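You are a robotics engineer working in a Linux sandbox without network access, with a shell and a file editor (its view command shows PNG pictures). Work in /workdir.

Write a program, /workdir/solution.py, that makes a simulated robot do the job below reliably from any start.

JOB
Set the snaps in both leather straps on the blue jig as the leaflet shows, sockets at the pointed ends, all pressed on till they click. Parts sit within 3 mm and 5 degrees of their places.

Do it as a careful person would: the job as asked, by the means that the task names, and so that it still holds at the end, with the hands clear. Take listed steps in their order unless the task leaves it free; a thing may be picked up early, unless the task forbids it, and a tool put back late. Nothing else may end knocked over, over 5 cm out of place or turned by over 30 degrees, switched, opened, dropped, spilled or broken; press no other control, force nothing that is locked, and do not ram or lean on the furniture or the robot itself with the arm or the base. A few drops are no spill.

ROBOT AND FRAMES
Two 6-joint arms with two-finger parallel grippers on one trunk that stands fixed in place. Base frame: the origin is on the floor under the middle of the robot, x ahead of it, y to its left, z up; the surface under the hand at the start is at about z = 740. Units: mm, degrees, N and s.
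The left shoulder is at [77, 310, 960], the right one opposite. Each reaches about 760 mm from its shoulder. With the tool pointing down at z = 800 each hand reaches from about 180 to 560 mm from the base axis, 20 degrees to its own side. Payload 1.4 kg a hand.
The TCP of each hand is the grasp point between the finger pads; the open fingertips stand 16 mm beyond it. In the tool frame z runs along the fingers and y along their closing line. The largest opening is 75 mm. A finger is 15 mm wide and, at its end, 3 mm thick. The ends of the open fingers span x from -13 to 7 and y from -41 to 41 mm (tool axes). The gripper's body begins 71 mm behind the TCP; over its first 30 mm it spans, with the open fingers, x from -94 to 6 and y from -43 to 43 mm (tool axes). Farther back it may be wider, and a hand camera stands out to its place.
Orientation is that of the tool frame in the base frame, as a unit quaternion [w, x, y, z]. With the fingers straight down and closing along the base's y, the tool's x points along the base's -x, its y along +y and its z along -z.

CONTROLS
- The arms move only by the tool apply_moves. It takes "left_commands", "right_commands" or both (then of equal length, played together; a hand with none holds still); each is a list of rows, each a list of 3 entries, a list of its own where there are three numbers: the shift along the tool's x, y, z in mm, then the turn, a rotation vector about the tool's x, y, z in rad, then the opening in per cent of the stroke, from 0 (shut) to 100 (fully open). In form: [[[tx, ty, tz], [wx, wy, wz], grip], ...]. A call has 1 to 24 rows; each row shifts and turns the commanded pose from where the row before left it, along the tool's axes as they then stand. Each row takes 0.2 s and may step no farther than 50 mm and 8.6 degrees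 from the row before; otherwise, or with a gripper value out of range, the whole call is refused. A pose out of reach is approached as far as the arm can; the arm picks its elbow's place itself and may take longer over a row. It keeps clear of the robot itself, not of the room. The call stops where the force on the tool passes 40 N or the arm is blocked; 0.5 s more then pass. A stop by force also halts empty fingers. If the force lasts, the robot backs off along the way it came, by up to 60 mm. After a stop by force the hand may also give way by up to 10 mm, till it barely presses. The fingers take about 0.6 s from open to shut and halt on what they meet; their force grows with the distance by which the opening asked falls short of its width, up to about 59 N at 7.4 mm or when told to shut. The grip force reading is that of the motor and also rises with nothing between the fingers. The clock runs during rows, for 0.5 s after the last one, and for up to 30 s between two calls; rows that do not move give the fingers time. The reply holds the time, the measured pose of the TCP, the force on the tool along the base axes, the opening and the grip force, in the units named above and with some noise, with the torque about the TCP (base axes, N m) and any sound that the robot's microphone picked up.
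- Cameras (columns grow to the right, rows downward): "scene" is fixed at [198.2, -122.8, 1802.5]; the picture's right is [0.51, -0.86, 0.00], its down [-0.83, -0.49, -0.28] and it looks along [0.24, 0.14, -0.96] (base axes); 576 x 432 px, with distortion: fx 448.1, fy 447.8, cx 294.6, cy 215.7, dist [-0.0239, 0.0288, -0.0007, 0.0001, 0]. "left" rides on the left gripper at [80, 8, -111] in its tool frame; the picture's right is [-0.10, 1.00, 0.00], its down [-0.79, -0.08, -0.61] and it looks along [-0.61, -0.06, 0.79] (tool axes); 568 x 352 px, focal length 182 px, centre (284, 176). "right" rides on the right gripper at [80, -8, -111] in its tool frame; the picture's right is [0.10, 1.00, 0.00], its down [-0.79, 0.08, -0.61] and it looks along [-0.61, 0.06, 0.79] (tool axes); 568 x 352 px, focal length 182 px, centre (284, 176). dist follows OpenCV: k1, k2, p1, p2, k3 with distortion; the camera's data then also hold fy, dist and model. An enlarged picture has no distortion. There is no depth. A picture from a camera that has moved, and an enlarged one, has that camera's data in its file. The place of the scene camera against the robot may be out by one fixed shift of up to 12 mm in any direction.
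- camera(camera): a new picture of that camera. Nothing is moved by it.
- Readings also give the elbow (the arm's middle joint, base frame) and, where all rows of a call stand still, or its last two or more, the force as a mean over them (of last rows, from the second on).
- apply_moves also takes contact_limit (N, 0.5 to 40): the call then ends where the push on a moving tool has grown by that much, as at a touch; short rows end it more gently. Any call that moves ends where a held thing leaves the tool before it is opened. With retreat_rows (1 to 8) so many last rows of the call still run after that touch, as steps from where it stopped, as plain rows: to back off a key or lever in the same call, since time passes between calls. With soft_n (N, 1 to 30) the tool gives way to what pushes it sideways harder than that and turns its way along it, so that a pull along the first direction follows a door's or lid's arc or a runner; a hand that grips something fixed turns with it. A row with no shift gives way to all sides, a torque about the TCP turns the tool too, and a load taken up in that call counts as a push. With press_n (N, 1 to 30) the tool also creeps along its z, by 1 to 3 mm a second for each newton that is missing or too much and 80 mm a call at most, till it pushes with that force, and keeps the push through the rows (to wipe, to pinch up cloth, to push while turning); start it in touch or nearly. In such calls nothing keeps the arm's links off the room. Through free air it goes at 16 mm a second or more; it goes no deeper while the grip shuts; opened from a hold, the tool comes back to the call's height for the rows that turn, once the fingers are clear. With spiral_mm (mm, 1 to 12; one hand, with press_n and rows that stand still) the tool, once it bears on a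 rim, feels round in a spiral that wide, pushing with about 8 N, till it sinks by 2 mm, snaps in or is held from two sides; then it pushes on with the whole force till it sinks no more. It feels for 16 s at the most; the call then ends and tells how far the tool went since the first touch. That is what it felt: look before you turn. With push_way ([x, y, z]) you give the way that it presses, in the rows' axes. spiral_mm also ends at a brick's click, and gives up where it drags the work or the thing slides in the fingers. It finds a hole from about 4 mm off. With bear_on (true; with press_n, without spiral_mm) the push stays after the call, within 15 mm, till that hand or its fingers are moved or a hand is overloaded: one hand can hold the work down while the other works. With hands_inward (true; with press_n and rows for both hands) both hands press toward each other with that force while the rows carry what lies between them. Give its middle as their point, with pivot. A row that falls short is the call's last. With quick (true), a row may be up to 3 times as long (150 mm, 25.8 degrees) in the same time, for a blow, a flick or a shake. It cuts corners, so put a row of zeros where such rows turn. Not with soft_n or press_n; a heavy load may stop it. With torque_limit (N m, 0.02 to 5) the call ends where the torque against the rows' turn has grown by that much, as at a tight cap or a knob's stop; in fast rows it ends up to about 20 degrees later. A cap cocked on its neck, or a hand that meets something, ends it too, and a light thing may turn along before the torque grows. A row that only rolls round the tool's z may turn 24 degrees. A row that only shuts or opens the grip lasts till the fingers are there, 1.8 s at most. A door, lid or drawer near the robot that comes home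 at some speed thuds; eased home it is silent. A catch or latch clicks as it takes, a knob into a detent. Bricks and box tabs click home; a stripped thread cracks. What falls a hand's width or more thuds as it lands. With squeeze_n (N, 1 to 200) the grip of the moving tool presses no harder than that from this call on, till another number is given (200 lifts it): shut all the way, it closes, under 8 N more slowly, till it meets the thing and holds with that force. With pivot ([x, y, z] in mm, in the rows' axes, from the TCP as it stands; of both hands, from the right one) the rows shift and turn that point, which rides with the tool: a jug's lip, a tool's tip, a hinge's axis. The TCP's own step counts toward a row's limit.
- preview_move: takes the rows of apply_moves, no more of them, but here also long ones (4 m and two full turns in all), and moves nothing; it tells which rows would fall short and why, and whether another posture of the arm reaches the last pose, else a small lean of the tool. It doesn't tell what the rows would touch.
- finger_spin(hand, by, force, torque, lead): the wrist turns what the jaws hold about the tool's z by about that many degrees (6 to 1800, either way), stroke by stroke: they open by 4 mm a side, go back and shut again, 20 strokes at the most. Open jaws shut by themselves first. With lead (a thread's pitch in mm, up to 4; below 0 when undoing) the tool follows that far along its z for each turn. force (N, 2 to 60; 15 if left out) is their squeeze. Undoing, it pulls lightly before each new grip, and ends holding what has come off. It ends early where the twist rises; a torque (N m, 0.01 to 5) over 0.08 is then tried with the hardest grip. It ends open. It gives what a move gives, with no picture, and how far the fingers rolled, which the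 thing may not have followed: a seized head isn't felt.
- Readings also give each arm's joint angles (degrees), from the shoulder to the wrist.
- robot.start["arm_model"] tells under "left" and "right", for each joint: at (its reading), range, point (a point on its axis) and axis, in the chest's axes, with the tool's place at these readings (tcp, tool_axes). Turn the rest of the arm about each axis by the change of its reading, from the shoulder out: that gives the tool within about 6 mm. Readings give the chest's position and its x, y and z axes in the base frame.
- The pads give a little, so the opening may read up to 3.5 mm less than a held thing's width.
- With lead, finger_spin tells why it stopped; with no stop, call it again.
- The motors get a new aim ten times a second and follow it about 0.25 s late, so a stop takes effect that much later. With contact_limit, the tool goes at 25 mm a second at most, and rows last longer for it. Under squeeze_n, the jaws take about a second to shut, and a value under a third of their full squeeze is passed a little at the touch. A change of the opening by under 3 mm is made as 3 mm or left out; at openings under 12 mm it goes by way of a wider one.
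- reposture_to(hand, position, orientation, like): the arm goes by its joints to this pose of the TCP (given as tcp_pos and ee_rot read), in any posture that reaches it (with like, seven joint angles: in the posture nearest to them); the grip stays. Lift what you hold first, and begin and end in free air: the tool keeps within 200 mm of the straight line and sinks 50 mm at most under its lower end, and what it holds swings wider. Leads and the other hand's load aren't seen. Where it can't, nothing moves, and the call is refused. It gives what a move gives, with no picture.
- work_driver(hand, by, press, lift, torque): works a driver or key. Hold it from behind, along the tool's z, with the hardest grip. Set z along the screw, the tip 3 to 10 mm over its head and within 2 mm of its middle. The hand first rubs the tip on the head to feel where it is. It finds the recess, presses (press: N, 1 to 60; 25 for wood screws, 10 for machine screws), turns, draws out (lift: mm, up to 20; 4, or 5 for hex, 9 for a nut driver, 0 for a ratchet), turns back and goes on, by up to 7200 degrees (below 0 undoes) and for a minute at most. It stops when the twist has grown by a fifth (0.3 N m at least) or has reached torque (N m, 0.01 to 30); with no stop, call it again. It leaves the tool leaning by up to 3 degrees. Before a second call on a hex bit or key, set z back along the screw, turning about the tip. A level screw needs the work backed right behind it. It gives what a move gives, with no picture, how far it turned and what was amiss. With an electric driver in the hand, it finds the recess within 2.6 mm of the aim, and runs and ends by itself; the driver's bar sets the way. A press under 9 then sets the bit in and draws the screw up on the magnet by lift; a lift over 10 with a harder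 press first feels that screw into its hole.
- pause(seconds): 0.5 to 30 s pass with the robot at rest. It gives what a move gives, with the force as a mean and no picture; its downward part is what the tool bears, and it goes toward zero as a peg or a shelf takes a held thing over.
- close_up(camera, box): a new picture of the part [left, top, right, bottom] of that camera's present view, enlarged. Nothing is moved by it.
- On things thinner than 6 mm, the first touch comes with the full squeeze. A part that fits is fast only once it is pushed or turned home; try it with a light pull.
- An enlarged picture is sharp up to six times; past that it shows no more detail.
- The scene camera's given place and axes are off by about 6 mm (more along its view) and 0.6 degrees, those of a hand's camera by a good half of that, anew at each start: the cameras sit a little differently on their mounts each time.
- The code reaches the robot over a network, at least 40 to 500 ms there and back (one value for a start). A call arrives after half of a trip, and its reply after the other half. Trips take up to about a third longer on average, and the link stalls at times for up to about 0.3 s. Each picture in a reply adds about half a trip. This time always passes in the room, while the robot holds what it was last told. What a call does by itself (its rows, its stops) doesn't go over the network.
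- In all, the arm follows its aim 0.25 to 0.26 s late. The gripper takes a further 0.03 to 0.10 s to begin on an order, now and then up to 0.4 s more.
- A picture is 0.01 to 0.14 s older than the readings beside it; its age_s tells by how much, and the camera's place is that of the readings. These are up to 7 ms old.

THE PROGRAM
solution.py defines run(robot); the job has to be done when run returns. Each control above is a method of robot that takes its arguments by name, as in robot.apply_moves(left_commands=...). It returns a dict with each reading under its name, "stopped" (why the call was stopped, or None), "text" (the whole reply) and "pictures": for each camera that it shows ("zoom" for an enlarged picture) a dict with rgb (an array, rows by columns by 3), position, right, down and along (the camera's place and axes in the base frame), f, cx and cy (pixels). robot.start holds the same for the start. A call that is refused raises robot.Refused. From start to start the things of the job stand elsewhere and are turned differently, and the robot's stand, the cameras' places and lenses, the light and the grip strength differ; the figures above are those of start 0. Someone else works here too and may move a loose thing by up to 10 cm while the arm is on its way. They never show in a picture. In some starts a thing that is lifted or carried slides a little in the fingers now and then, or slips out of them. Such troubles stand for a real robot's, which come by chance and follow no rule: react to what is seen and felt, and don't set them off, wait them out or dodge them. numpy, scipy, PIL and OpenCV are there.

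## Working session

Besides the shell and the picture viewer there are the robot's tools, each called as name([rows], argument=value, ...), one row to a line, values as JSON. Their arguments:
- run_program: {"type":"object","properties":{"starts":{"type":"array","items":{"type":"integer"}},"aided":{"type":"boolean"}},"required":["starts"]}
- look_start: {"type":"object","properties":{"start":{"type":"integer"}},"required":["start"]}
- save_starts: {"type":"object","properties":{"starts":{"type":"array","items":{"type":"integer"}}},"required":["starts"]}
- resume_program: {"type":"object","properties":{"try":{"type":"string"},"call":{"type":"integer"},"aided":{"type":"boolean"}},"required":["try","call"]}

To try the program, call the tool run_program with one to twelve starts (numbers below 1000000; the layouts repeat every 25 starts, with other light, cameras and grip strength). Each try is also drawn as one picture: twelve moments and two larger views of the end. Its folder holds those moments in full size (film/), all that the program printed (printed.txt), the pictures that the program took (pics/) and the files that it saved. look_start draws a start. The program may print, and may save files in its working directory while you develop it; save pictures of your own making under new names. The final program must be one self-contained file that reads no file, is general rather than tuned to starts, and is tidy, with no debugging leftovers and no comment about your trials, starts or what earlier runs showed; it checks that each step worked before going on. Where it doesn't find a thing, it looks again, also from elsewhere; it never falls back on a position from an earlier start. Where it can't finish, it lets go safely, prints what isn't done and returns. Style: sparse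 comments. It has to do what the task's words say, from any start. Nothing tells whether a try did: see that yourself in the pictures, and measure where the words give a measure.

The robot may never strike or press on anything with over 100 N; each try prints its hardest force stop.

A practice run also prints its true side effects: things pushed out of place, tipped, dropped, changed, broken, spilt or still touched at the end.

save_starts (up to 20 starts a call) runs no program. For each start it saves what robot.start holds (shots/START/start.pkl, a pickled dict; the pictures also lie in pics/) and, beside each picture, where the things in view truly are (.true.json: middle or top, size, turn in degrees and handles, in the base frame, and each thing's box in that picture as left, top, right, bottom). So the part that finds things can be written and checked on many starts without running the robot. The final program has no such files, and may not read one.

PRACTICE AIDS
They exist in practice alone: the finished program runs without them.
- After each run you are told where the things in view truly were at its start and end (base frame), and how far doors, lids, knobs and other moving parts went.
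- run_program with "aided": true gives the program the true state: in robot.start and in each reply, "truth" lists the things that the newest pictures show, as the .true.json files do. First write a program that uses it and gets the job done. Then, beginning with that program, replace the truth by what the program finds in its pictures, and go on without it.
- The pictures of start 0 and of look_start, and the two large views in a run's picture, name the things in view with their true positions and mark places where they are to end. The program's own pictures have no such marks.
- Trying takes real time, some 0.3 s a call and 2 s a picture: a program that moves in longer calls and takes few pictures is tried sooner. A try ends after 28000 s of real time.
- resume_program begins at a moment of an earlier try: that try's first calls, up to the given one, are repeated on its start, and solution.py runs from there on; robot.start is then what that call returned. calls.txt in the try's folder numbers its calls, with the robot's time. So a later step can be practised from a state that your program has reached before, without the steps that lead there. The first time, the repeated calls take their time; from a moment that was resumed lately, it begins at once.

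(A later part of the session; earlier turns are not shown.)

```bash
cd /workdir && cat src/c_things.py src/d_belief.py
```

```text
# ---------------------------------------------------------------- the things of the job

TABLE = 740.
HOLES = (-85, -43, 43, 85)
ROWS = {'brass': 24, 'nickel': -30}
POCKET_DEPTH, PEDESTAL, RAILS, LEATHER, STRAP_TOP = 3.6, 10., 14., 3.5, 3.8
GLARE = 1.003  # bright metal looks that much larger than it is
WARM, BRIGHT = vec(1, 0, -1), vec(1, 1, 1) / 3


class Slab:
    """A flat thing; its frame lies in its top face. Its blocks are boxes that the hands keep clear of."""

    def __init__(self, name, outline, height, colour, step, farthest):
        self.name, self.outline, self.height, self.farthest = name, outline, height, farthest
        self.edges = np.vstack([polygon(outline, 0, step=step, side=-1), polygon(outline, -height, step=step, side=1)])
        if height > 5:
            self.edges = np.vstack([self.edges, polygon(outline, 0, step=-BRIGHT, side=1, margin=.25)])
        self.corners = solid(outline, -height, 0)
        self.blocks = [(self.corners.min(0), self.corners.max(0))]
        self.paint = [(colour, outline, 1, -1), ('table', outline, -.7, 0)]


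def jig_shape():
    shape = Slab('jig', rectangle(-135, 135, -59, 59), 15.8, 'blue', WARM, 680)
    rim = shape.edges[(shape.edges[:, 7] < .5) | (shape.edges[:, 2] < 0)]
    fence = [segment(vec(-135 * way, y, z), vec(135 * way, y, z), step=-WARM, side=side)
             for way, y in ((1, 53.5), (-1, 59.1)) for z, side in ((5.5, -1), (0, 1))]
    pockets = [circle(vec(x, y, 0), 10.6, 24, step=BRIGHT, side=-1, margin=.1) for x in HOLES for y in ROWS.values()]
    shape.edges = np.vstack([rim, *fence, *pockets])
    shape.paint.append(('red', rectangle(-135, 135, 53, 59), 4, 2))
    shape.blocks += [((-135, 53, 0), (135, 59, 6.6))] + [((-88, y - 3, 0), (88, y + 3, 11)) for y in ROWS.values()]
    return shape


def board_shape():
    shape = Slab('board', rectangle(-105, 105, -55, 55), 10., 'wood', -WARM, 720)
    shape.blocks.append(((-86, -37, 0), (86, 37, 24)))
    return shape


def strap_shape(colour):
    outline = vec([-125.5, -3], [-110, -16], [108, -16], [108, 16], [-110, 16], [-125.5, 3])
    shape = Slab(colour + ' strap', outline, LEATHER, colour, -WARM if colour == 'brown' else BRIGHT, 880)
    seams = [segment(vec(-100, y, 0), vec(100, y, 0), step=BRIGHT, thread=True) for y in (-13.2, 13.2)]
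    holes = [circle(vec(x, 0, 0), 2.9, 12) for x in HOLES]
    ends = shape.edges[abs(shape.edges[:, 7]) < .95]
    shape.edges = np.vstack([shape.edges if colour == 'brown' else ends, *seams, *holes])
    return shape


class Turned:
    """A turned part, from its profile (radius, height) up the outside and in to the axis; its frame lies in its foot."""

    def __init__(self, name, profile):
        self.name, self.profile = name, vec(*profile)
        self.radius, self.height = self.profile.max(0)
        self.rings = np.vstack([circle(z * UP, r, int(12 + 4 * r)) for r, z in profile if r])
        self.corners = np.vstack([self.rings[::4, :3]])

    def edges(self, eye):
        """The rings and upright outlines that can be seen from a point in the part's frame."""
        side = unit(np.cross(UP, eye))
        walls = [edge_rows(s * r * side + np.outer(np.arange(z + .3, top, .6), UP), UP, s * side)
                 for (r, z), (above, top) in zip(self.profile, self.profile[1:]) if r == above and top > z + 1 for s in (-1, 1)]
        rows = np.vstack([self.rings, *walls])
        sight = rows[:, None, :3] + np.arange(.4, 16, .4)[:, None] * unit(eye)
        section = np.c_[norm(sight[..., :2], axis=2).ravel(), sight[..., 2].ravel()]
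        body = np.zeros((200, 300), np.uint8)
        cv2.fillPoly(body, [np.round(np.vstack([[0, 0], self.profile]) * 10).astype(np.int32)], 1)
        blocked = sample(cv2.erode(body, np.ones((3, 3))), section.reshape(len(rows), -1, 2) * 10, cv2.INTER_NEAREST)
        return rows[~blocked.any(1)]


JIG = jig_shape()
BOARD = board_shape()
STRAPS = {'brass': strap_shape('brown'), 'nickel': strap_shape('black')}
# The rails, their crossbar and the leaflet's stand, from the brown strap as it lies on them.
RACK = [((-74, -24.5, -18), (-62, 86, -3.5)), ((54, -24.5, -18), (66, 86, -3.5)), ((-68, 16, -18), (60, 46, -11)),
        ((-300, 90, -18), (300, 300, 40)), ((-300, 110, 40), (300, 300, 300))]
CAP = Turned('cap', [(8.6, 0), (10, 1.15), (10, 2.95), (9.25, 3.85), (7.75, 3.85), (7.4, 3.3), (2.25, 3.3), (2.25, 13), (1.2, 14), (0, 14)])
SOCKET = Turned('socket', [(9.5, 0), (9.5, 4.9), (8.45, 6.2), (6.85, 6.2), (6.1, 5.4), (6.1, 1.5), (2.5, 1.5), (2.5, 0)])
STUD = Turned('stud', [(9.5, 0), (9.5, 1.4), (8.9, 2), (5, 2), (5, 4.8), (5.7, 6.2), (4.7, 8), (2.5, 8), (2.5, 0)])
POST = Turned('post', [(2.25, 0), (2.25, 5.8), (1.2, 6.8), (0, 6.8)])


def gripper(opening):
    """Convex bodies that together cover the fingers and the palm, in the tool frame."""
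    tip = [(7, -.3, 16.5), (7, 3.3, 16.5), (-6, -.3, 16.5), (-6, 3.3, 16.5), (7, -.3, -14), (7, 10.5, -14), (-28, -.3, -14)]
    root = [(7, -.3, -12), (7, 10, -12), (-26, -.3, -12), (7, -.3, -68), (7, 26, -55), (7, 26, -68), (-94, -.3, -72)]
    fingers = [(vec(*body) + [0, opening / 2, 0]) * [1, side, 1] for body in (tip, root) for side in (-1, 1)]
    return fingers + [solid(rectangle(-94, 8, -45, 45), -120, -63)]


def skin(opening):
    """Points all over the hand, with its camera and its motor, in the tool frame."""
    z = np.arange(-70, 17, 4.3)
    back = np.interp(z, (-70, -14, 16), (-94, -28, -5))
    thick = np.interp(z, (-58, -14, 16), (26, 10.5, 3))
    fingers = [(x, side * (opening / 2 + t), z) for z, b, t in zip(z, back, thick)
               for x in np.linspace(b, 7, int((7 - b) / 14) + 2) for side in (-1, 1)]
    palm = [(x, y, -71) for x in np.linspace(-94, 6, 8) for y in (-43, -20, 0, 20, 43)]
    return np.vstack([fingers, palm, solid(rectangle(-135, -94, -35, 35), -190, -110), solid(rectangle(65, 100, -25, 25), -130, -100)])


def clearance(X, obstacles):
    """Least distance of points from boxes, each given by a frame and two corners; negative inside one."""
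    least = np.inf
    for frame, low, high in obstacles:
        Y = frame.inv(X)
        beyond = np.maximum(low - Y, Y - high)
        least = min(least, (norm(np.maximum(beyond, 0), axis=1) + np.minimum(beyond.max(1), 0)).min())
    return least


class Thing:
    """Something that lies on the table, rests on another thing or rides in a hand."""

    def __init__(self, shape, pose, base=None, metal=None):
        self.shape, self.metal, self.name = shape, metal, f'{metal} {shape.name}' if metal else shape.name
        self.put(pose, base)

    def put(self, pose, base=None):
        self.base, self.local = base, base.pose.inv * pose if base else pose

    @property
    def pose(self):
        return self.base.pose * self.local if self.base else self.local

    @property
    def corners(self):
        return self.pose(self.shape.corners)


# ---------------------------------------------------------------- where the hands truly are

def spread(mm, deg):
    return np.diag(np.r_[np.broadcast_to(mm, 3), np.radians(np.broadcast_to(deg, 3))] ** 2)


class Belief:
    """Kalman filter over the landmarks' poses and each arm's errors: joint offsets, tool offset, a local remainder."""
    LOCAL = spread(2.5, .5)
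    RESTING = spread((0, 0, .3), (.04, .04, 0))
    ADRIFT = spread((100, 100, 0), (0, 0, 45))

    def __init__(self):
        self.x, self.P = np.zeros(0), np.zeros((0, 0))
        self.index, self.origin, self.posture = {}, {}, {}

    def enter(self, key, *doubts):
        start = len(self.x)
        self.P = block_diag(self.P, *doubts)
        self.x = np.r_[self.x, np.zeros(len(self.P) - start)]
        self.index[key] = np.arange(start, len(self.x))

    def add_arm(self, arm):
        self.enter(arm, np.diag(np.radians([.7, 1, 1.5, 2.5, 2.5, 2.5]) ** 2), spread(4, .5), self.LOCAL)
        self.posture[arm] = np.zeros(6)

    def add_landmark(self, thing):
        self.enter(thing, self.RESTING + self.ADRIFT)
        self.origin[thing] = thing.pose

    def forget(self, thing):
        self.origin.pop(thing, None)
        self.index.pop(thing, None)

    def nearness(self, arm, q):
        return np.exp(-norm(q - self.posture[arm]) / 30)

    def true_tool(self, arm, read):
        joints, offset, local = self.x[self.index[arm]].reshape(3, 6)
        q = arm.linkage.joints(read)
        tool = arm.linkage.pose(q + np.degrees(joints)) * arm.linkage.pose(q).inv * read * Pose().nudged(offset)
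        return tool.nudged(local * self.nearness(arm, q))

    def reading_for(self, arm, tool):
        read = tool
        for _ in range(3):
            read = read.nudged(self.true_tool(arm, read).twist_to(tool))
        return read

    def age(self, arm):
        """Lets the local remainder fade with the way that the arm has gone since the last look."""
        q, i = arm.joints, self.index[arm][12:]
        keep = min(self.nearness(arm, q), .99)
        self.x[i] *= keep
        self.P[i] *= keep
        self.P[:, i] *= keep
        self.P[np.ix_(i, i)] += (1 - keep ** 2) * self.LOCAL
        self.posture[arm] = q

    def sensitivity(self, arm, thing):
        tool, A = arm.pose, np.zeros((6, len(self.x)))
        errors = np.c_[arm.linkage.jacobian(self.posture[arm]), block_diag(tool.R, tool.R), np.eye(6)]
        A[:, self.index[arm]] = -carried(thing.pose.p - tool.p) @ errors
        if thing in self.index:
            A[:, self.index[thing]] = np.eye(6)
        return A

    def doubt(self, arm, thing):
        A = self.sensitivity(arm, thing)
        return A @ self.P @ A.T

    def unsettle(self, thing):
        self.P[np.ix_(self.index[thing], self.index[thing])] += self.ADRIFT

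    def learn(self, arm, thing, seen, doubt):
        """Takes over a landmark's pose as fitted in this arm's picture."""
        before, relative = self.doubt(arm, thing), arm.pose.inv * seen
        gain = self.P @ self.sensitivity(arm, thing).T @ np.linalg.inv(before)
        for _ in range(4):
            self.x += gain @ thing.pose.twist_to(arm.pose * relative)
            for landmark, origin in self.origin.items():
                landmark.put(origin.nudged(self.x[self.index[landmark]]))
        self.P -= gain @ (before - doubt) @ gain.T
        self.P = (self.P + self.P.T) / 2
```

```bash
cd /workdir && cat src/e_arm.py
```

```text
# ---------------------------------------------------------------- one arm

def camera_pose(shot):
    return Pose(shot['position'], Rotation.from_matrix(np.c_[shot['right'], shot['down'], shot['along']]).as_matrix())


class Arm:
    """Keeps three poses apart: aim (commanded), read (from the motors) and pose (where the tool truly is)."""
    STIFFNESS = vec(80, 80, 80, 10, 10, 10) * 1000
    FRICTION = vec(.3, 1., .55, .45, .45, .4)
    SCATTER = vec(.09, .18, .24, .18, .13, .12)
    STROKE = 75.

    def __init__(self, robot, hand, belief):
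        self.robot, self.hand, self.belief = robot, hand, belief
        self.side = 1 if hand == 'left' else -1
        self.linkage = Linkage(robot.start['arm_model'][hand], vec(*robot.start['chest position']))
        self.clicks = 0
        self.note(robot.start)
        self.aim, self.grip, self.load = self.read, self.STROKE, None
        shot = robot.start['pictures'][hand]
        self.mount = self.read_mount = self.read.inv * camera_pose(shot)
        self.friction = self.FRICTION
        self.view = vec(*shot['rgb'].shape[1::-1]), vec(shot['cx'], shot['cy']), shot['f']
        belief.add_arm(self)

    def note(self, reply):
        w, x, y, z = reply[self.hand + '_ee_rot']
        self.read = Pose(reply[self.hand + '_tcp_pos'], Rotation.from_quat([x, y, z, w]).as_matrix())
        self.opening, self.angles = reply[self.hand + '_gripper_width'], self.linkage.angles(reply[self.hand + '_joint angles'])
        self.clicks += bool(re.search('heard:.*(snap|click)', reply['text']))

    @property
    def pose(self):
        return self.belief.true_tool(self, self.read)

    @property
    def joints(self):
        return self.linkage.joints(self.read)

    @property
    def corners(self):
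        return [self.pose(body) for body in gripper(self.opening)]

    def joints_for(self, pose):
        return self.linkage.joints(self.belief.reading_for(self, pose))

    def room(self, pose):
        return self.linkage.room(self.belief.reading_for(self, pose))

    def outward(self, X):
        return bearing(X - self.linkage.base)

    def distance(self, X):
        return norm((X - self.linkage.base)[:2])

    def drawn_in(self, aim, margin=1.):
        """The pose, brought toward the shoulder as far as it takes to reach it."""
        for _ in range(200):
            if self.linkage.solve(aim)[1] > margin:
                break
            aim = aim + unit(vec(*(self.linkage.base - aim.p)[:2], 0))
        return aim

    def send(self, aims, **options):
        """Runs through these commanded poses; False if the arm stopped on the way."""
        rows, at = [], self.aim
        for aim in aims:
            way = at.twist_to(aim)
            count = int(max(norm(way[:3]) / 49, np.degrees(norm(way[3:])) / 8.5)) + 1
            for _ in range(count):
                rows.append([*(way.reshape(2, 3) / count @ at.R).tolist(), self.grip / self.STROKE * 100])
                at = at.nudged(way / count)
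        for i in range(0, len(rows), 24):
            reply = self.robot.apply_moves(**{self.hand + '_commands': rows[i:i + 24]}, **options)
            self.note(reply)
            stopped = reply['stopped'] or 'out of reach' in reply['text']
            if stopped:
                break
        self.aim = self.read if stopped else at
        if self.load and self.opening < 1.2:
            raise Setback(f'the {self.load.name} has slipped out')
        return not stopped

    def set_grip(self, opening, **options):
        self.grip = float(np.clip(opening, 0, self.STROKE))
        self.send([self.aim], **options)

    def route(self, start, goal):
        a, b = self.linkage.joints(start), self.linkage.joints(goal)
        count = int(max(abs(b - a).max() / 6, norm(goal.p - start.p) / 35)) + 1
        poses = [self.linkage.pose(a + (b - a) * k / count) for k in range(1, count)]
        floor = min(start.p[2], goal.p[2])
        return [self.drawn_in(p + max(floor - p.p[2], 0) * UP) for p in poses] + [goal]

    def travel(self, goal):
        """Goes through free air, by its joints."""
        goal = self.drawn_in(self.belief.reading_for(self, goal))
        for _ in range(3):
            if self.send(self.route(self.aim, goal)):
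                return
        raise Trouble(f'the {self.hand} arm does not get through')

    def nudge(self, turn, free=True, pace=.7):
        """Turns the joints: the command leads each past its friction, then falls back so that it rests."""
        start, turn = self.angles, turn * (abs(turn) > .04)
        lead, count = np.sign(turn) * self.friction, min(int(abs(turn[:3]).max() / pace) + 2, 12)
        steps = [start + lead * min(k / 2, 1) + turn * min(k / count, 1) for k in range(1, count + 3)]
        steps += [start + turn + lead * share for share in (.5, 0, 0)]
        if self.send([self.drawn_in(self.linkage.pose(q), -1.5) for q in steps]) and free:
            miss = np.clip(self.angles - self.linkage.joints(self.aim), -2 * self.SCATTER, 2 * self.SCATTER)
            self.aim = self.linkage.pose(self.angles - miss / 2)
            self.friction = np.clip(self.friction - .15 * miss * np.sign(turn), .5 * self.FRICTION, 1.6 * self.FRICTION)

    def shift(self, way, **options):
        self.nudge(self.linkage.joints(self.drawn_in(self.read + way)) - self.joints, **options)

    def rise(self, height):
        """Goes up until the TCP is this high."""
        if height > self.pose.p[2] + 4:
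            self.shift((height - self.pose.p[2]) * UP, pace=1.5)

    def leverage(self, q, point):
        """Twist of a point in the tool's frame for a degree of each joint."""
        return np.radians(carried(self.linkage.pose(q).R @ point) @ self.linkage.jacobian(q))

    @property
    def tip(self):
        return self.load.local.p if self.load else vec(0, 0, 16)

    def settle(self, goal, mm, deg=2.5, slack=0., ease=1., tries=20):
        """Works the soft joints onto a pose, moving no more of them than needed; slack is allowed along the shoulder's arc.

        Tells how many nudges it took.
        """
        target, axes = self.joints_for(goal), (goal * self.load.local).R if self.load else np.eye(3)
        effect = block_diag(axes.T, axes.T) @ self.leverage(target, self.tip)
        arc = effect[:, 1] / effect[2, 1]
        effect = np.linalg.solve(np.linalg.cholesky(spread(mm, deg) + slack ** 2 * np.outer(arc, arc)), effect)
        noise = (norm(effect, axis=0) * self.SCATTER) ** 2
        for done in range(tries):
            miss = effect @ (target - self.joints)
            if norm(miss) < (1 + done / 40 if done else ease):
                return done
            plans = []
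            for chosen in product((0, 1), repeat=6):
                turn = np.linalg.pinv(effect * chosen) @ miss
                left = norm(miss - effect @ turn)
                plans.append(((left > .75, left ** 2 + .15 * noise @ chosen), turn))
            self.nudge(min(plans, key=lambda plan: plan[0])[1])
        return tries

    def over(self, goal, height):
        """The pose from which the shoulder alone lets the tool down onto the goal."""
        q = self.joints_for(goal)
        back = q + np.eye(6)[1] * height / self.leverage(q, self.tip)[2, 1]
        return self.belief.true_tool(self, self.linkage.pose(back))

    def dip(self, depth):
        """Sinks by the shoulder alone, which adds no scatter to the side; it bears lightly on what it meets."""
        self.nudge(-np.eye(6)[1] * depth / self.leverage(self.joints, self.tip)[2, 1], free=False, pace=.4)

    def push(self, rest, force):
        """Winds up the joints from these angles till the tip pushes with a force; False if they cannot."""
        wind = np.degrees(np.degrees(self.leverage(rest, self.tip)[:3]).T @ force / self.STIFFNESS)
        aim = self.linkage.pose(rest + wind)
        return abs(wind).max() < 11.3 and self.send([self.aim.nudged(self.aim.twist_to(aim) / 2), aim, aim])

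    def relax(self):
        for _ in range(2):
            self.send([self.aim.nudged(self.aim.twist_to(self.read) / 2), self.read])

    def picture(self, zoom=1., at=None):
        if zoom == 1:
            shot = self.robot.camera(camera=self.hand)['pictures'][self.hand]
        else:
            (size, centre, f), d = self.view, (self.pose * self.mount).inv(at)
            middle = np.clip(centre + f * d[:2] / max(d[2], 5), size / zoom / 2, size - size / zoom / 2)
            box = np.r_[middle - size / zoom / 2, middle + size / zoom / 2]
            shot = self.robot.close_up(camera=self.hand, box=box.round(1).tolist())['pictures']['zoom']
        self.read = camera_pose(shot) * self.read_mount.inv
        self.angles = self.joints
        return Picture(shot, self.pose * self.mount, self.corners)

    def calibrate(self):
        """Finds where the camera sits against the fingers, from their tips at two openings over bare table."""
        marks = []
        for opening in (self.STROKE, 35):
            self.set_grip(opening)
            picture = self.picture(4., self.pose([5, 0, 14]))
            picture.pose = self.mount
            for side in (-1, 1):
                tip = vec(5.3, side * (self.opening / 2 + 1.73), 15.5)
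                marks.append((picture, tip, dark_tip(picture, tip)))

        def misfit(twist):
            for picture, _, _ in marks:
                picture.pose = self.mount.nudged(twist)
            gaps = [(picture.pixel(tip) - uv) / .3 for picture, tip, uv in marks]
            return np.r_[np.ravel(gaps), twist / [3, 3, 3, .006, .006, .006]]

        fit = least_squares(misfit, np.zeros(6), x_scale=[1, 1, 1, .005, .005, .005])
        if abs(fit.fun).max() < 4:
            self.mount = self.mount.nudged(fit.x)
            return True
        return False
```

```bash
cd /workdir && cat src/f_scene.py src/g_job.py
```

```text
# ---------------------------------------------------------------- what is where

class Scene:
    def __init__(self, robot):
        self.belief = Belief()
        self.arms = [Arm(robot, hand, self.belief) for hand in ('left', 'right')]
        self.jig, self.rack, self.boards, self.parts, self.straps = None, None, [], [], {}

    @property
    def landmarks(self):
        return list(self.belief.origin)

    @property
    def loose(self):
        return [*self.parts, *self.straps.values()]

    def obstacles(self, but=None):
        boxes = [(thing.pose, *block) for thing in self.landmarks if thing is not but for block in thing.shape.blocks]
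        return boxes + [(self.rack, *block) for block in RACK if self.rack]

    def screens(self, thing, pose=None):
        """Bodies that may hide some of a thing's edges."""
        pose = pose or thing.pose
        return [(pose * other.local)(other.shape.corners) if other.base is thing else other.corners
                for other in self.loose if other is not thing and other.pose.p[2] + other.shape.corners[:, 2].max() > pose.p[2] + .5]

    def fit(self, arm, picture, thing, start=None):
        doubt = self.belief.doubt(arm, thing)
        return fit_edges(picture, thing.shape.edges, thing.pose, doubt, self.screens(thing, start), start, 2 if start else 0)

    def search(self, arm, picture, thing, radius, count):
        """Fits of a flat thing wherever its colours show within radius of its expected place."""
        shape, expected = thing.shape, thing.pose
        reverse = flat((shape.outline[:, 0].min() + shape.outline[:, 0].max(), 0, 0), 180)
        for guess in islice(sweep(picture, shape, expected.p[2], expected.p, radius), count):
            doubt = self.belief.doubt(arm, Thing(shape, guess)) + Belief.RESTING + Belief.ADRIFT
            fits = [fit_edges(picture, shape.edges, start, doubt, self.screens(thing, start), slack=8)
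                    for start in (guess, guess * reverse) if shape is not BOARD or abs(wrap(start.yaw - expected.yaw)) <= 90]
            yield max(fits, key=lambda fit: fit.share)

    def adopt(self, arm, picture, thing, fit):
        self.belief.learn(arm, thing, fit.pose, fit.doubt)
        picture.pose = arm.pose * arm.mount

    def register(self, arm, picture, thing, care):
        """Fits a landmark: 'seek' also looks for it elsewhere, 'track' trusts that it is in place, 'aside' takes a clear fit only."""
        fit = self.fit(arm, picture, thing)
        if care == 'seek' and fit.share < .7:
            for found in self.search(arm, picture, thing, 130, 2):
                if found.share > max(fit.share + .1, .55):
                    way = thing.pose.twist_to(found.pose)
                    if way @ np.linalg.solve(self.belief.doubt(arm, thing), way) > 60:
                        self.belief.unsettle(thing)
                    fit = self.fit(arm, picture, thing, found.pose)
                    break
        if fit.share < (.7 if care == 'aside' else .45) and not (care == 'track' and fit.bulk > .65):
            return False
        self.adopt(arm, picture, thing, fit)
        return True

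    def look(self, arm, needed=None, care='track'):
        """A wide picture, by which the arm finds its true pose against the landmarks in view; None if the needed one is not there."""
        picture = arm.picture()
        self.belief.age(arm)
        picture.pose = arm.pose * arm.mount
        if needed and not self.register(arm, picture, needed, care):
            return None
        for rank, thing in enumerate(sorted(self.landmarks, key=lambda thing: norm(thing.pose.p - arm.pose.p))):
            if thing is not needed and thing.shape.height > 5 and (rank == 0 or norm((thing.pose.p - arm.pose.p)[:2]) < 220):
                self.register(arm, picture, thing, 'seek' if rank == 0 and not needed else 'aside')
        return picture

    def discover(self, arm, picture, shape, around, radius, least=.7):
        """Landmarks of this shape that the picture shows and that are not yet known."""
        for found in self.search(arm, picture, Thing(shape, Pose(around)), radius, 3):
            if found.share > least and all(norm(found.pose.p - known.pose.p) > 105 for known in self.landmarks if known.shape is shape):
                thing = Thing(shape, flat((*found.pose.p[:2], around[2]), found.pose.yaw))
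                self.belief.add_landmark(thing)
                self.adopt(arm, picture, thing, self.fit(arm, picture, thing, found.pose))
                yield thing

    def close_up(self, arm, X):
        return arm.picture(np.clip(norm(X - (arm.pose * arm.mount).p) / 36, 1.5, 6), X + 4 * UP)

    def match(self, picture, part, pose, reach):
        others = [other.corners for other in self.loose if other is not part and other.pose.p[2] > pose.p[2] + 5]
        return match_shape(picture, part.shape.edges(pose.inv(picture.pose.p)), pose, reach, others)

    def spot(self, picture, part, reach=4., level=None):
        """Where a part's foot is, if it stands at this level; None if it is not near its expected place."""
        uv, score = self.match(picture, part, part.pose, reach)
        if score < .15:
            return None
        ray = picture.ray(uv)
        return picture.pose.p + ray * ((level or part.pose.p[2]) - picture.pose.p[2]) / ray[2]

    def update(self, picture, part, **options):
        """Brings a part's place up to date, on its base or in the fingers."""
        foot = self.spot(picture, part, **options)
        if foot is None:
            raise Setback(f'the {part.name} is not where it was')
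        part.put(Pose(foot, part.pose.R), part.base)

    def measure(self, picture, part, depth, tilt):
        """Also finds a part's distance and tilt, given how doubtful they are: the distance is told by its size."""
        before = part.pose
        self.update(picture, part, reach=9)
        sight = unit(part.pose.p - picture.pose.p)
        slide = norm(np.cross(before.p - part.pose.p, sight))
        edges = part.shape.edges(part.pose.inv(picture.pose.p))
        edges[:, :3] *= GLARE
        if slide > 1.2:
            depths = np.arange(-12, 12.1, 1.5)
            start = before.p + np.cross(sight, np.cross(part.pose.p - before.p, sight))
            scores = np.array([match_shape(picture, edges, Pose(start + d * sight, before.R), 1)[1] for d in depths])
            weights = np.maximum(scores - .8 * scores.max(), 0) + 1e-9
            part.put(Pose(start + sight * (weights @ depths) / weights.sum(), before.R), part.base)
        across = picture.pose.R[:, 0]
        doubt = spread(.3, .2) + block_diag(np.outer(sight, sight) * (depth + slide) ** 2, np.outer(across, across) * np.radians(tilt + slide) ** 2)
        fit = fit_edges(picture, edges, part.pose, doubt, slack=.6)
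        if fit.bulk > .6:
            part.put(fit.pose, part.base)
        return slide

    def fit_held(self, arm, picture, doubt):
        """The same for a held strap, with a doubt about the grasp point in the strap's axes."""
        strap = arm.load
        carry = carried(strap.pose.p - arm.pose([0, 0, 14])) @ block_diag(strap.pose.R, strap.pose.R)
        fit = fit_edges(picture, strap.shape.edges, strap.pose, carry @ doubt @ carry.T)
        if fit.share > .3:
            strap.put(fit.pose, arm)
        return fit.share > .3

    def stock(self, arm, board):
        """How yellow a board's parts are, and which of them stands where on it."""
        picture = arm.picture(2., board.pose.p + PEDESTAL * UP)
        layouts = []
        for way in (1, -1):
            places = [(shape, board.pose * Pose((way * x, way * y, PEDESTAL)))
                      for x, top in zip((-75, -25, 25, 75), (SOCKET, STUD) * 2) for shape, y in ((CAP, -26), (top, 26))]
            score = sum(match_shape(picture, shape.edges(place.inv(picture.pose.p)), place, 1.5)[1] for shape, place in places)
            layouts.append((score, places))
        places = max(layouts, key=lambda layout: layout[0])[1]
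        on_parts = picture.free > picture.without([place(shape.corners) for shape, place in places])
        level = np.log(picture.rgb[on_parts] + 8)
        return np.median(level[:, 1] - level[:, 2]), [Thing(shape, place, board) for shape, place in places]


# ---------------------------------------------------------------- getting about

CARRY = TABLE + 75


class Worker:
    def __init__(self, robot):
        self.scene = Scene(robot)
        self.arms, self.active = self.scene.arms, None

    def park(self, arm):
        arm.rise(CARRY + 20)
        arm.travel(Pose((250, 380 * arm.side, 880), attitude(20 * arm.side, 0)))

    def take_up(self, arm):
        """Lets this arm work, with the other one out of its way."""
        if self.active not in (None, arm):
            self.park(self.active)
        self.active = arm

    def nearest(self, X):
        return min(self.arms, key=lambda arm: arm.distance(X))

    def fly(self, arm, goal):
        self.take_up(arm)
        arm.rise(CARRY)
        arm.travel(goal + max(CARRY - goal.p[2], 0) * UP)

    def overlook(self, arm, X, back=60., height=130., turn=0.):
        """Brings the hand to where its camera sees a point clear of the fingers."""
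        toward = arm.outward(X)
        lean = 5 if turn else np.clip((arm.distance(X) - 440) / 6, 10, 35)
        self.fly(arm, Pose(X - heading(toward) * back + height * UP, attitude(toward + turn, lean)))

    def locate(self, arm, thing):
        """Looks for a landmark from one place after another."""
        for vantage in ((20, 130, 0), (30, 210, 0), (0, 170, 55), (0, 170, -55), (110, 240, 0)):
            self.overlook(arm, thing.pose.p, *vantage)
            picture = self.scene.look(arm, thing, 'seek')
            if picture:
                return picture
        raise Trouble(f'the {thing.name} is not found')

    def hover(self, arm, thing, goal):
        """Brings the hand to a pose that depends on a landmark, and makes sure that this is still where it was."""
        care = 'seek'
        for _ in range(4):
            self.fly(arm, goal())
            picture = self.scene.look(arm, thing, care)
            if picture and norm((goal().p - arm.pose.p)[:2]) < 30:
                return picture
            if not picture:
                self.locate(arm, thing)
            if arm.room(goal()) < -25:
                break
            care = 'track'
        raise Setback(f'the {arm.hand} hand does not get to its place')

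    def check(self, arm, thing):
        picture = self.scene.look(arm, thing)
        if not picture:
            raise Setback(f'the {thing.name} is not where it was')
        return picture

    def close_in(self, arm, thing, goal, mm, **options):
        """Settles on a pose that depends on a landmark till a new look agrees."""
        arm.settle(goal(), mm, **options)
        for looks in range(6):
            picture = self.check(arm, thing)
            if not arm.settle(goal(), mm, ease=1.3 + .15 * looks, **options):
                return picture
        raise Setback(f'the {arm.hand} hand does not come to rest')

    def survey(self):
        scene = self.scene
        for arm in self.arms:
            self.park(arm)
        for arm in self.arms:
            for x, y in ((250, 340), (230, 260), (260, 200)):
                arm.travel(Pose((x, y * arm.side, 845), attitude(10 * arm.side, 0)))
                if arm.calibrate():
                    break
            else:
                raise Trouble(f'the {arm.hand} fingertips are not seen')
        for x, y, toward, lean in ((330, 230, -12, 28), (330, 350, 15, 25), (380, 90, -25, 22)):
            for arm in self.arms:
                self.take_up(arm)
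                arm.grip = 20
                arm.travel(Pose((x, y * arm.side, 990), attitude(toward * arm.side, lean)))
                picture = scene.look(arm)
                scene.jig = scene.jig or next(scene.discover(arm, picture, JIG, vec(480, 0, TABLE + JIG.height), 400), None)
                scene.boards += scene.discover(arm, picture, BOARD, vec(480, 0, TABLE + BOARD.height), 520)
            if scene.jig and len(scene.boards) >= 2:
                break
        else:
            raise Trouble('the jig and the two boards with the parts are not all found')
        stocks = []
        for board in sorted(scene.boards, key=lambda board: board.pose.p[1]):
            arm = self.nearest(board.pose.p)
            self.locate(arm, board)
            stocks.append(scene.stock(arm, board))
        for metal, (_, parts) in zip(('nickel', 'brass'), sorted(stocks, key=lambda stock: stock[0])):
            scene.parts += [Thing(part.shape, part.pose, part.base, metal) for part in parts]
        self.find_straps()

    def find_straps(self):
        scene, level = self.scene, TABLE + RAILS + LEATHER
        for y in (0, -110, 110, -220, 220):
            around = vec(660, y, level)
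            arm = self.nearest(around)
            self.overlook(arm, around, 90, 170)
            picture = scene.look(arm)
            for metal, shape in STRAPS.items():
                if metal not in scene.straps and (metal == 'brass' or 'brass' in scene.straps):
                    near = (around, 220) if metal == 'brass' else (scene.straps['brass'].pose([0, 64, 0]), 30)
                    for strap in islice(scene.discover(arm, picture, shape, *near, least=.45), 1):
                        scene.straps[metal] = strap
            if len(scene.straps) == 2:
                scene.rack = scene.straps['brass'].pose
                return
        raise Trouble('the straps are not found')
```

```bash
cd /workdir && cat src/h_parts.py src/i_straps.py src/j_run.py
```

```text
# ---------------------------------------------------------------- caps, sockets and studs

# Opening before and after the grip, height of the fingertips over the part's foot, squeeze, height of the way in over its seat.
Grip = namedtuple('Grip', 'wide shut height squeeze mouth')
POST_HEIGHT = 6.6
GRIPS = {CAP: Grip(24, 3.3, 5.7, 30, POCKET_DEPTH), SOCKET: Grip(33, 16.5, 1.8, 200, POST_HEIGHT), STUD: Grip(26, 9.2, 3.2, 200, POST_HEIGHT)}


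def grip_pose(arm, shape, foot, lean):
    toward = arm.outward(foot)
    R = attitude(toward, lean)
    corner = foot + GRIPS[shape].height * UP - heading(toward) * np.clip(6.5 - lean / 7, 1.5, 5)
    return Pose(corner - R @ [6.5, 0, 16], R)


def place_pose(arm, foot):
    held = arm.load.local
    R = about(2, arm.outward(foot) - bearing(-held.R[0])) @ held.R.T
    return Pose(foot - R @ held.p, R)


def lean_for(arm, shape, *feet):
    """The least lean that leaves the arm room at all these places, most at the last; infinite if it does not reach them."""
    for lean in range(10, 39, 2):
        tools = [grip_pose(arm, shape, foot + 12 * UP, lean) for foot in feet]
        want = min(5 + 3.2 * (38 - lean), 50)
        if min(map(arm.room, tools)) > min(want, 15) and arm.linkage.solve(tools[-1])[1] > want:
            return lean
    return np.inf


class Setter(Worker):
    def fetch(self, part, seat):
        """Picks a part up, if possible with a hand that also reaches its seat."""
        for feet in ((part.pose.p, self.scene.jig.pose(seat)), (part.pose.p,)):
            arm = min(self.arms, key=lambda arm: (lean_for(arm, part.shape, *feet), arm.distance(feet[-1])))
            if lean_for(arm, part.shape, *feet) < np.inf:
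                return self.pick(arm, part, lean_for(arm, part.shape, *feet))
        raise Trouble(f'the {part.name} is out of reach')

    def pick(self, arm, part, lean):
        scene, grip, base = self.scene, GRIPS[part.shape], part.base
        print('pick', part.name, arm.hand, lean)
        goal = lambda height=0: grip_pose(arm, part.shape, part.pose.p, lean) + height * UP
        arm.grip = grip.wide
        self.hover(arm, base, lambda: goal(40))
        scene.update(scene.close_up(arm, part.pose.p), part, reach=5)
        arm.settle(goal(14), 2.5)
        self.check(arm, base)
        scene.measure(scene.close_up(arm, part.pose.p), part, 1, 0)
        self.close_in(arm, base, goal, (1.4, 1.4, 1))
        print(' at', arm.pose.p - goal().p)
        arm.set_grip(0, squeeze_n=grip.squeeze)
        print(' shut', arm.opening)
        if abs(arm.opening - grip.shut) > 1.5:
            arm.set_grip(grip.wide)
            raise Setback(f'the {part.name} does not sit in the fingers')
        before = part.pose
        scene.look(arm, base)
        scene.update(scene.close_up(arm, part.pose.p), part)
        part.put(part.pose, arm)
        arm.load = part
        print(' held', part.pose.p - before.p, part.local.p, arm.pose.p - goal().p)
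        arm.shift(14 * UP, pace=.4)

    def release(self, arm, pose, base):
        part, arm.load = arm.load, None
        part.put(pose, base)
        arm.set_grip(arm.opening + 11)
        arm.shift(20 * UP)

    def put_by(self, arm, seat):
        """Stands the part on the table, where the hand that reaches its seat can take it."""
        scene, part, foot = self.scene, arm.load, self.scene.jig.pose(seat)
        other, points, obstacles = self.nearest(foot), skin(GRIPS[part.shape].wide), scene.obstacles()
        lean = lean_for(other, part.shape, foot)
        spots = sorted((vec(x, y, TABLE) for x in range(250, 561, 15) for y in range(-300, 301, 15)),
                       key=lambda spot: norm(spot - scene.jig.pose.p) + spot[0] / 2)
        for spot in spots if lean < np.inf else ():
            tools = (arm, place_pose(arm, spot)), (other, grip_pose(other, part.shape, spot, lean))
            if all(hand.room(tool) > 15 and clearance(tool(points), obstacles) > 18 for hand, tool in tools):
                print('relay at', spot)
                goal = place_pose(arm, spot)
                self.hover(arm, None, lambda: goal + 45 * UP)
                scene.update(scene.close_up(arm, part.pose.p), part)
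                self.close_in(arm, None, lambda: arm.over(goal, 7), 2.5)
                arm.dip(12)
                print(' on table', part.pose.p)
                self.release(arm, Pose((*part.pose.p[:2], TABLE)), None)
                return
        raise Trouble(f'the place for the {part.name} is out of reach')

    def approach(self, arm, seat):
        """Brings the part over its pocket or post; gives the seat as seen."""
        scene, jig, part = self.scene, self.scene.jig, arm.load
        goal = lambda height: place_pose(arm, jig.pose(seat) + (GRIPS[part.shape].mouth + height) * UP)
        self.hover(arm, jig, lambda: goal(36))
        arm.settle(goal(17), 2.5)
        self.check(arm, jig)
        picture = scene.close_up(arm, part.pose.p - 8 * UP)
        scene.measure(picture, part, .7, 2)
        if part.shape is CAP:
            return seat
        foot = scene.spot(picture, Thing(POST, jig.pose * Pose(seat)), 2.5)
        if foot is None:
            raise Setback(f'the post for the {part.name} is not seen')
        print(' post', jig.pose.inv(foot) - seat)
        return seat + np.clip(jig.pose.inv(foot) - seat, -1, 1)

    def land(self, arm, seat, height):
        """Lets the part down through the mouth of its pocket or post, aiming for this height over the seat."""
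        jig, part = self.scene.jig, arm.load
        mouth = lambda: place_pose(arm, jig.pose(seat) + (GRIPS[part.shape].mouth - .6) * UP)
        self.close_in(arm, jig, lambda: arm.over(mouth(), 5.5), .45, slack=2)
        print(' over', jig.pose.inv(part.pose.p) - seat)
        arm.dip(jig.pose.inv(part.pose.p)[2] - seat[2] - height)
        print(' down', jig.pose.inv(part.pose.p) - seat)

    def entered(self, arm, seat):
        """Looks whether the part is in; if it rests on the rim, that height corrects its place in the fingers, and it is lifted."""
        scene, part = self.scene, arm.load
        self.check(arm, scene.jig)
        picture, mouth = scene.close_up(arm, part.pose.p), GRIPS[part.shape].mouth
        scene.measure(picture, part, 0, 2)
        off = scene.jig.pose.inv(part.pose.p) - seat
        print(' SEEN', part.name, arm.hand, about(2, -arm.outward(arm.pose.p)) @ scene.jig.pose.R @ off, 'lean %.0f' % np.degrees(np.arccos(-arm.pose.R[2, 2])))
        if off[2] < .55 * mouth and norm(off[:2]) < 3:
            return True
        if off[2] < mouth + 3:
            scene.update(picture, part, level=scene.jig.pose(seat)[2] + mouth - .2)
        arm.dip(off[2] - mouth - 6)
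        return False

    def seat_cap(self, arm, seat):
        scene, cap = self.scene, arm.load
        for _ in range(5):
            self.land(arm, seat, -3)
            if self.entered(arm, seat):
                break
        else:
            raise Setback(f'the {cap.name} misses its pocket')
        self.release(arm, scene.jig.pose * Pose(seat), scene.jig)
        self.check(arm, scene.jig)
        scene.update(scene.close_up(arm, cap.pose.p), cap)
        print(' lies', cap.local.p - seat)
        if norm(cap.local.p - seat) > 1.6:
            raise Setback(f'the {cap.name} does not lie in its pocket')

    def press(self, arm, seat):
        """Pushes harder and harder till the part clicks; stops early if it does not go down its post."""
        top, foot = arm.load, self.scene.jig.pose(seat)
        rest, outward = arm.joints_for(arm.pose + (foot - top.pose.p)), heading(arm.outward(foot))
        # Past the first pushes the post holds the part, and a push along the fingers spares the wrist.
        slant = np.clip(arm.pose.R[:, 2] @ outward - .17, 0, .27)
        for force in (3, 7, 11, 14, 17, 20, 22, 24, 26, 28):
            if arm.clicks:
                break
            pushed = arm.push(rest, force * (outward * slant * (force > 11) - UP))
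            print('  press', force, pushed, arm.clicks, top.pose.p - foot)
            if not pushed or force > 5 and top.pose.p[2] - foot[2] > 5.2 - .22 * force:
                break
        arm.relax()

    def seat_top(self, arm, seat):
        scene, top, arm.clicks = self.scene, arm.load, 0
        for _ in range(6):
            self.land(arm, seat, 1.5)
            self.press(arm, seat)
            if arm.clicks:
                self.check(arm, scene.jig); scene.measure(scene.close_up(arm, top.pose.p), top, 0, 2)
                print(' CLICKED', top.name, arm.hand, about(2, -arm.outward(arm.pose.p)) @ (top.pose.p - scene.jig.pose(seat)), 'lean %.0f' % np.degrees(np.arccos(-arm.pose.R[2, 2])))
            if arm.clicks or self.entered(arm, seat):
                self.release(arm, scene.jig.pose * Pose(seat), scene.jig)
                break
        if not arm.clicks:
            raise Setback(f'the {top.name} has not clicked')

    def set_part(self, part, seat):
        for _ in range(10):
            try:
                if part.base not in self.arms:
                    self.fetch(part, seat)
                arm = part.base
                if arm.room(place_pose(arm, self.scene.jig.pose(seat))) < 2:
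                    self.put_by(arm, seat)
                else:
                    return (self.seat_cap if part.shape is CAP else self.seat_top)(arm, self.approach(arm, seat))
            except Setback as setback:
                print('SETBACK', setback)
                reason = setback
                if part.base in self.arms and part.base.opening < 1.2:
                    raise Trouble(reason)
        raise Trouble(reason)


# ---------------------------------------------------------------- the straps

PINCH_OPENING, EDGE_OPENING = 24., 44.
# A way to hold a strap: the tool's pose in the strap's frame, and how the strap is tipped when it is set down.
Hold = namedtuple('Hold', 'arm tool opening tilt')


def pinch(along, flip, lean, cant):
    """In a strap's frame, on its rails: the open hand with one finger under the near edge and one above."""
    R = attitude(flip, lean, cant * np.cos(np.radians(flip)))
    up = R[:, 1] * np.sign(R[2, 1])
    lowest = min((R @ [x, 0, 16])[2] for x in (-5, 7)) - up[2] * (PINCH_OPENING / 2 + 3)
    p = vec(along - (R @ [0, 0, 10])[0], 0, 3 - RAILS - LEATHER - lowest)
    p[1] = ((vec(along, -16, -LEATHER) - p) @ up + PINCH_OPENING / 2 - 2) / up[1]
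    return Pose(p, R)


def edge_grip(along, flip, lean):
    """In a strap's frame, on the table: the fingertips on either side of it."""
    R = attitude(flip, lean)
    return Pose(vec(along, 0, -LEATHER) - R @ [6 * np.sign(lean), 0, 16], R)


def ranked(plans):
    return [plan for _, plan in sorted(plans, key=lambda plan: -plan[0])]


class Layer(Setter):
    def pinches(self, strap):
        obstacles, points, plans = self.scene.obstacles(strap), skin(PINCH_OPENING), []
        for along, flip, lean, cant in product((-95, -40, -20, 0, 20, 35, 88), (0, 180), range(-20, 31, 10), (45, 50, 55)):
            tool = pinch(along, flip, lean, cant)
            for arm in self.arms:
                room = arm.linkage.room(strap.pose * tool)
                if room > 5:
                    merit = min(room / 3, clearance((strap.pose * tool)(points), obstacles), 7) - abs(along) / 100 - abs(lean) / 50
                    plans.append((merit, Hold(arm, tool, PINCH_OPENING, cant - 90)))
        return ranked(plans)

    def edge_holds(self, place, tilts=(0, -4, 4, -8, 8)):
        """Holds by the edges in which a hand reaches a place, best first."""
        plans = []
        for along, flip, lean, tilt in product((-64, -20, 0, 15, 64), (0, 180), range(-20, 36, 5), tilts):
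            tool = edge_grip(along, flip, lean)
            for arm in self.arms:
                room = arm.linkage.room(place * Pose(15 * UP, about(0, tilt)) * tool)
                if room > 5:
                    merit = min(room, 18) / 3 - abs(along + 10 * np.cos(np.radians(flip))) / 30 - abs(lean - 8) / 12 - abs(tilt) / 4
                    plans.append((merit, Hold(arm, tool, EDGE_OPENING, tilt)))
        return ranked(plans)

    def possible(self, hold, place, obstacles, room=12, gap=15):
        tool = place * hold.tool
        return min(hold.arm.linkage.room(tool + lift * UP) for lift in (0, 50)) > room and clearance(tool(skin(hold.opening)), obstacles) > gap

    def stopover(self, strap, firsts, seconds):
        """One of the first holds and a free place on the table to which it brings the strap for one of the second."""
        obstacles, body = self.scene.obstacles(strap), vec(*product(np.linspace(-125, 108, 16), (-16, 16), [0]))
        places = [flat((x, y, TABLE + LEATHER), yaw) for x, y, yaw in product(range(240, 481, 20), range(-280, 281, 35), range(0, 360, 15))]
        places = [place for place in places if place(body)[:, 0].min() > 215 and clearance(place(body), obstacles) > 28]
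        for first, second in product(firsts[:40:4], seconds[:24:4]):
            holds = first._replace(tool=first.tool + RAILS * UP * (first.opening == PINCH_OPENING)), second
            for place in ranked((min(hold.arm.linkage.room(place * hold.tool + 25 * UP) for hold in holds), place) for place in places)[:30]:
                if all(self.possible(hold, place, obstacles) for hold in holds):
                    return first, place
        raise Trouble(f'there is no way to bring the {strap.name} to the jig')

    def take_from_rails(self, strap, hold):
        scene, arm = self.scene, hold.arm
        arm.grip = PINCH_OPENING
        back = vec(0, -np.cos(np.radians(hold.tilt)), -np.sin(np.radians(hold.tilt)))
        goal = lambda standoff=0: strap.pose * (hold.tool + back * standoff)
        self.hover(arm, strap, lambda: goal(40) + 35 * UP)
        for standoff in (32, 16):
            self.close_in(arm, strap, lambda: goal(standoff), 2, deg=2)
        self.close_in(arm, strap, goal, 1.5, deg=2)
        print('pinch at', arm.pose.p - goal().p, np.degrees(goal().twist_to(arm.pose)[3:]))
        level, arm.grip = strap.pose, 0
        arm.send([arm.aim + k * (8 * UP - 2 * level.R[:, 1]) for k in (.3, .6, 1, 1.3, 1.6)], squeeze_n=200)
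        arm.set_grip(0)
        arm.rise(arm.pose.p[2] + 30)
        print('pinched', arm.opening)
        if not 1.2 < arm.opening < 6:
            arm.set_grip(PINCH_OPENING)
            raise Setback(f'the {strap.name} is not between the fingers')
        edge = hold.tool.p + back * ((vec(0, -16, -LEATHER / 2) - hold.tool.p) @ back)
        scene.belief.forget(strap)
        strap.put(arm.pose * hold.tool.inv * Pose((0, *edge[1:]), about(0, hold.tilt)) * Pose((0, 16, LEATHER / 2)), arm)
        arm.load = strap

    def take_by_edges(self, strap, hold):
        scene, arm = self.scene, hold.arm
        arm.grip = EDGE_OPENING
        goal = lambda: strap.pose * hold.tool
        self.hover(arm, strap, lambda: goal() + 70 * UP)
        self.close_in(arm, strap, lambda: goal() + 25 * UP, 3, deg=1.5)
        self.close_in(arm, strap, lambda: arm.over(goal(), 6), 1.5, deg=.8, slack=2)
        arm.dip(10)
        self.check(arm, strap)
        print('edge at', arm.pose.p - goal().p, np.degrees(goal().twist_to(arm.pose)[3:]))
        arm.set_grip(0, squeeze_n=200)
        if abs(arm.opening - 30.5) > 3:
            arm.set_grip(EDGE_OPENING)
            raise Setback(f'the {strap.name} is not between the fingers')
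        scene.look(arm, strap)
        scene.belief.forget(strap)
        strap.put(strap.pose, arm)
        arm.load, before = strap, strap.local
        arm.rise(arm.pose.p[2] + 40)
        seen = scene.fit_held(arm, arm.picture(), spread((1, 1, .7), (1.5, 1.5, 1)))
        print('edge grip', arm.opening, seen, (before.inv * strap.local).p, np.degrees(unspin((before.inv * strap.local).R)))

    def let_go(self, arm, place):
        strap, arm.load = arm.load, None
        strap.put(place)
        self.scene.belief.add_landmark(strap)

    def put_on_table(self, hold, place):
        arm, strap = hold.arm, hold.arm.load
        pinched, far = hold.opening == PINCH_OPENING, Pose((0, 16, -LEATHER))
        goal = place * far * Pose(R=about(0, hold.tilt)) * far.inv * strap.local.inv
        arm.rise(CARRY + 15)
        self.hover(arm, None, lambda: goal + 55 * UP)
        arm.settle(arm.over(goal, 12), 4, deg=(4, 1.5, 3))
        arm.dip(20)
        print('on table', arm.pose.p - goal.p)
        self.let_go(arm, place)
        arm.set_grip(16 if pinched else EDGE_OPENING)
        away = -place.R[:, 1] * pinched
        arm.send([arm.aim + (away * d + h * UP) for d, h in ((8, 6), (16, 11), (24, 16), (32, 22), (40, 32), (45, 60))])

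    def lay(self, hold, seat):
        scene, jig, arm, strap = self.scene, self.scene.jig, hold.arm, hold.arm.load
        goal = lambda height: jig.pose * seat * Pose((POST_HEIGHT + LEATHER + height) * UP, about(0, hold.tilt)) * strap.local.inv
        def refit(picture):
            before = strap.local
            seen = scene.fit_held(arm, picture, spread((1, .5, .5), (.7, 1, .5)))
            off = (jig.pose * seat).inv * strap.pose
            print('   held', seen, (before.inv * strap.local).p, np.degrees(unspin((before.inv * strap.local).R)), 'off', off.p, np.degrees(unspin(off.R)))
        refit(self.hover(arm, jig, lambda: goal(45)))
        refit(self.close_in(arm, jig, lambda: goal(18), 2, deg=(2, .8, .8)))
        refit(self.close_in(arm, jig, lambda: arm.over(goal(-1), 6.5), .55, deg=(2, .6, .25), slack=2))
        arm.settle(arm.over(goal(-1), 6.5), .55, deg=(2, .6, .25), slack=2, ease=1.4)
        arm.dip((strap.pose.p - (goal(-4) * strap.local).p)[2])
        arm.shift(-8 * UP, free=False, pace=.4)
        refit(self.check(arm, jig))
        if (jig.pose * seat).inv(strap.pose([[-85, 0, 0], [85, 0, 0]]))[:, 2].max() > 8:
            raise Setback(f'the {strap.name} has missed its posts')
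        self.let_go(arm, jig.pose * seat)
        arm.set_grip(40)
        arm.shift(25 * UP)

    def lies_on(self, strap, seat):
        """Looks whether a strap is on its posts; if so, it counts as a part of the jig from then on."""
        scene, arm = self.scene, self.active
        self.locate(arm, strap)
        off = (scene.jig.pose * seat).inv * strap.pose
        print('LIES', off.p, np.degrees(unspin(off.R)))
        if abs(off([[-85, 0, 0], [85, 0, 0]]) - [[-85, 0, 0], [85, 0, 0]]).max() > 2.5:
            return False
        scene.belief.forget(strap)
        strap.put(scene.jig.pose * seat, scene.jig)
        return True

    def set_strap(self, strap, seat):
        scene, hold, place = self.scene, None, None
        for _ in range(10):
            try:
                if strap.base is None:
                    obstacles, layings = scene.obstacles(strap), self.edge_holds(scene.jig.pose * seat)
                    if norm(strap.pose.p - scene.rack([0, 32, 0])) < 90 and strap.pose.p[2] > TABLE + RAILS:
                        hold, place = self.stopover(strap, self.pinches(strap), layings)
                        print('plan', hold.arm.hand, hold.tilt, place.p, place.yaw)
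                        self.take_from_rails(strap, hold)
                    else:
                        hold, place = next((hold for hold in layings if self.possible(hold, strap.pose, obstacles, 6, 3)), None), None
                        if not hold:
                            holds = [hold for hold in self.edge_holds(strap.pose, [0]) if self.possible(hold, strap.pose, obstacles, 6, 3)]
                            hold, place = self.stopover(strap, holds, layings)
                        print('plan edges', hold.arm.hand, hold.tilt, hold.tool.p, place and place.p)
                        self.take_by_edges(strap, hold)
                if place:
                    self.put_on_table(hold, place)
                    self.locate(hold.arm, strap)
                else:
                    self.lay(hold, seat)
                    if self.lies_on(strap, seat):
                        return
            except Setback as setback:
                print('SETBACK', setback)
                if strap.base and strap.base.opening < 1.2:
                    raise Trouble(setback)
        raise Trouble(f'the {strap.name} does not get onto its posts')


# ---------------------------------------------------------------- the job

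class Job(Layer):
    def steps(self):
        """What the leaflet shows, in its order."""
        caps = [(metal, CAP, (x, y, -POCKET_DEPTH)) for metal, y in ROWS.items() for x in HOLES]
        straps = [(metal, STRAPS[metal], (0, y, STRAP_TOP)) for metal, y in ROWS.items()]
        tops = [(metal, SOCKET if x < 0 else STUD, (x, y, STRAP_TOP)) for metal, y in ROWS.items() for x in HOLES]
        return caps + straps + tops

    def do(self, metal, shape, seat):
        scene, seat = self.scene, vec(*seat)
        if shape is STRAPS[metal]:
            return self.set_strap(scene.straps[metal], Pose(seat))
        spare = [part for part in scene.parts if part.metal == metal and part.shape is shape and part.base is not scene.jig]
        self.set_part(min(spare, key=lambda part: norm(part.pose.p - scene.jig.pose(seat))), seat)
```

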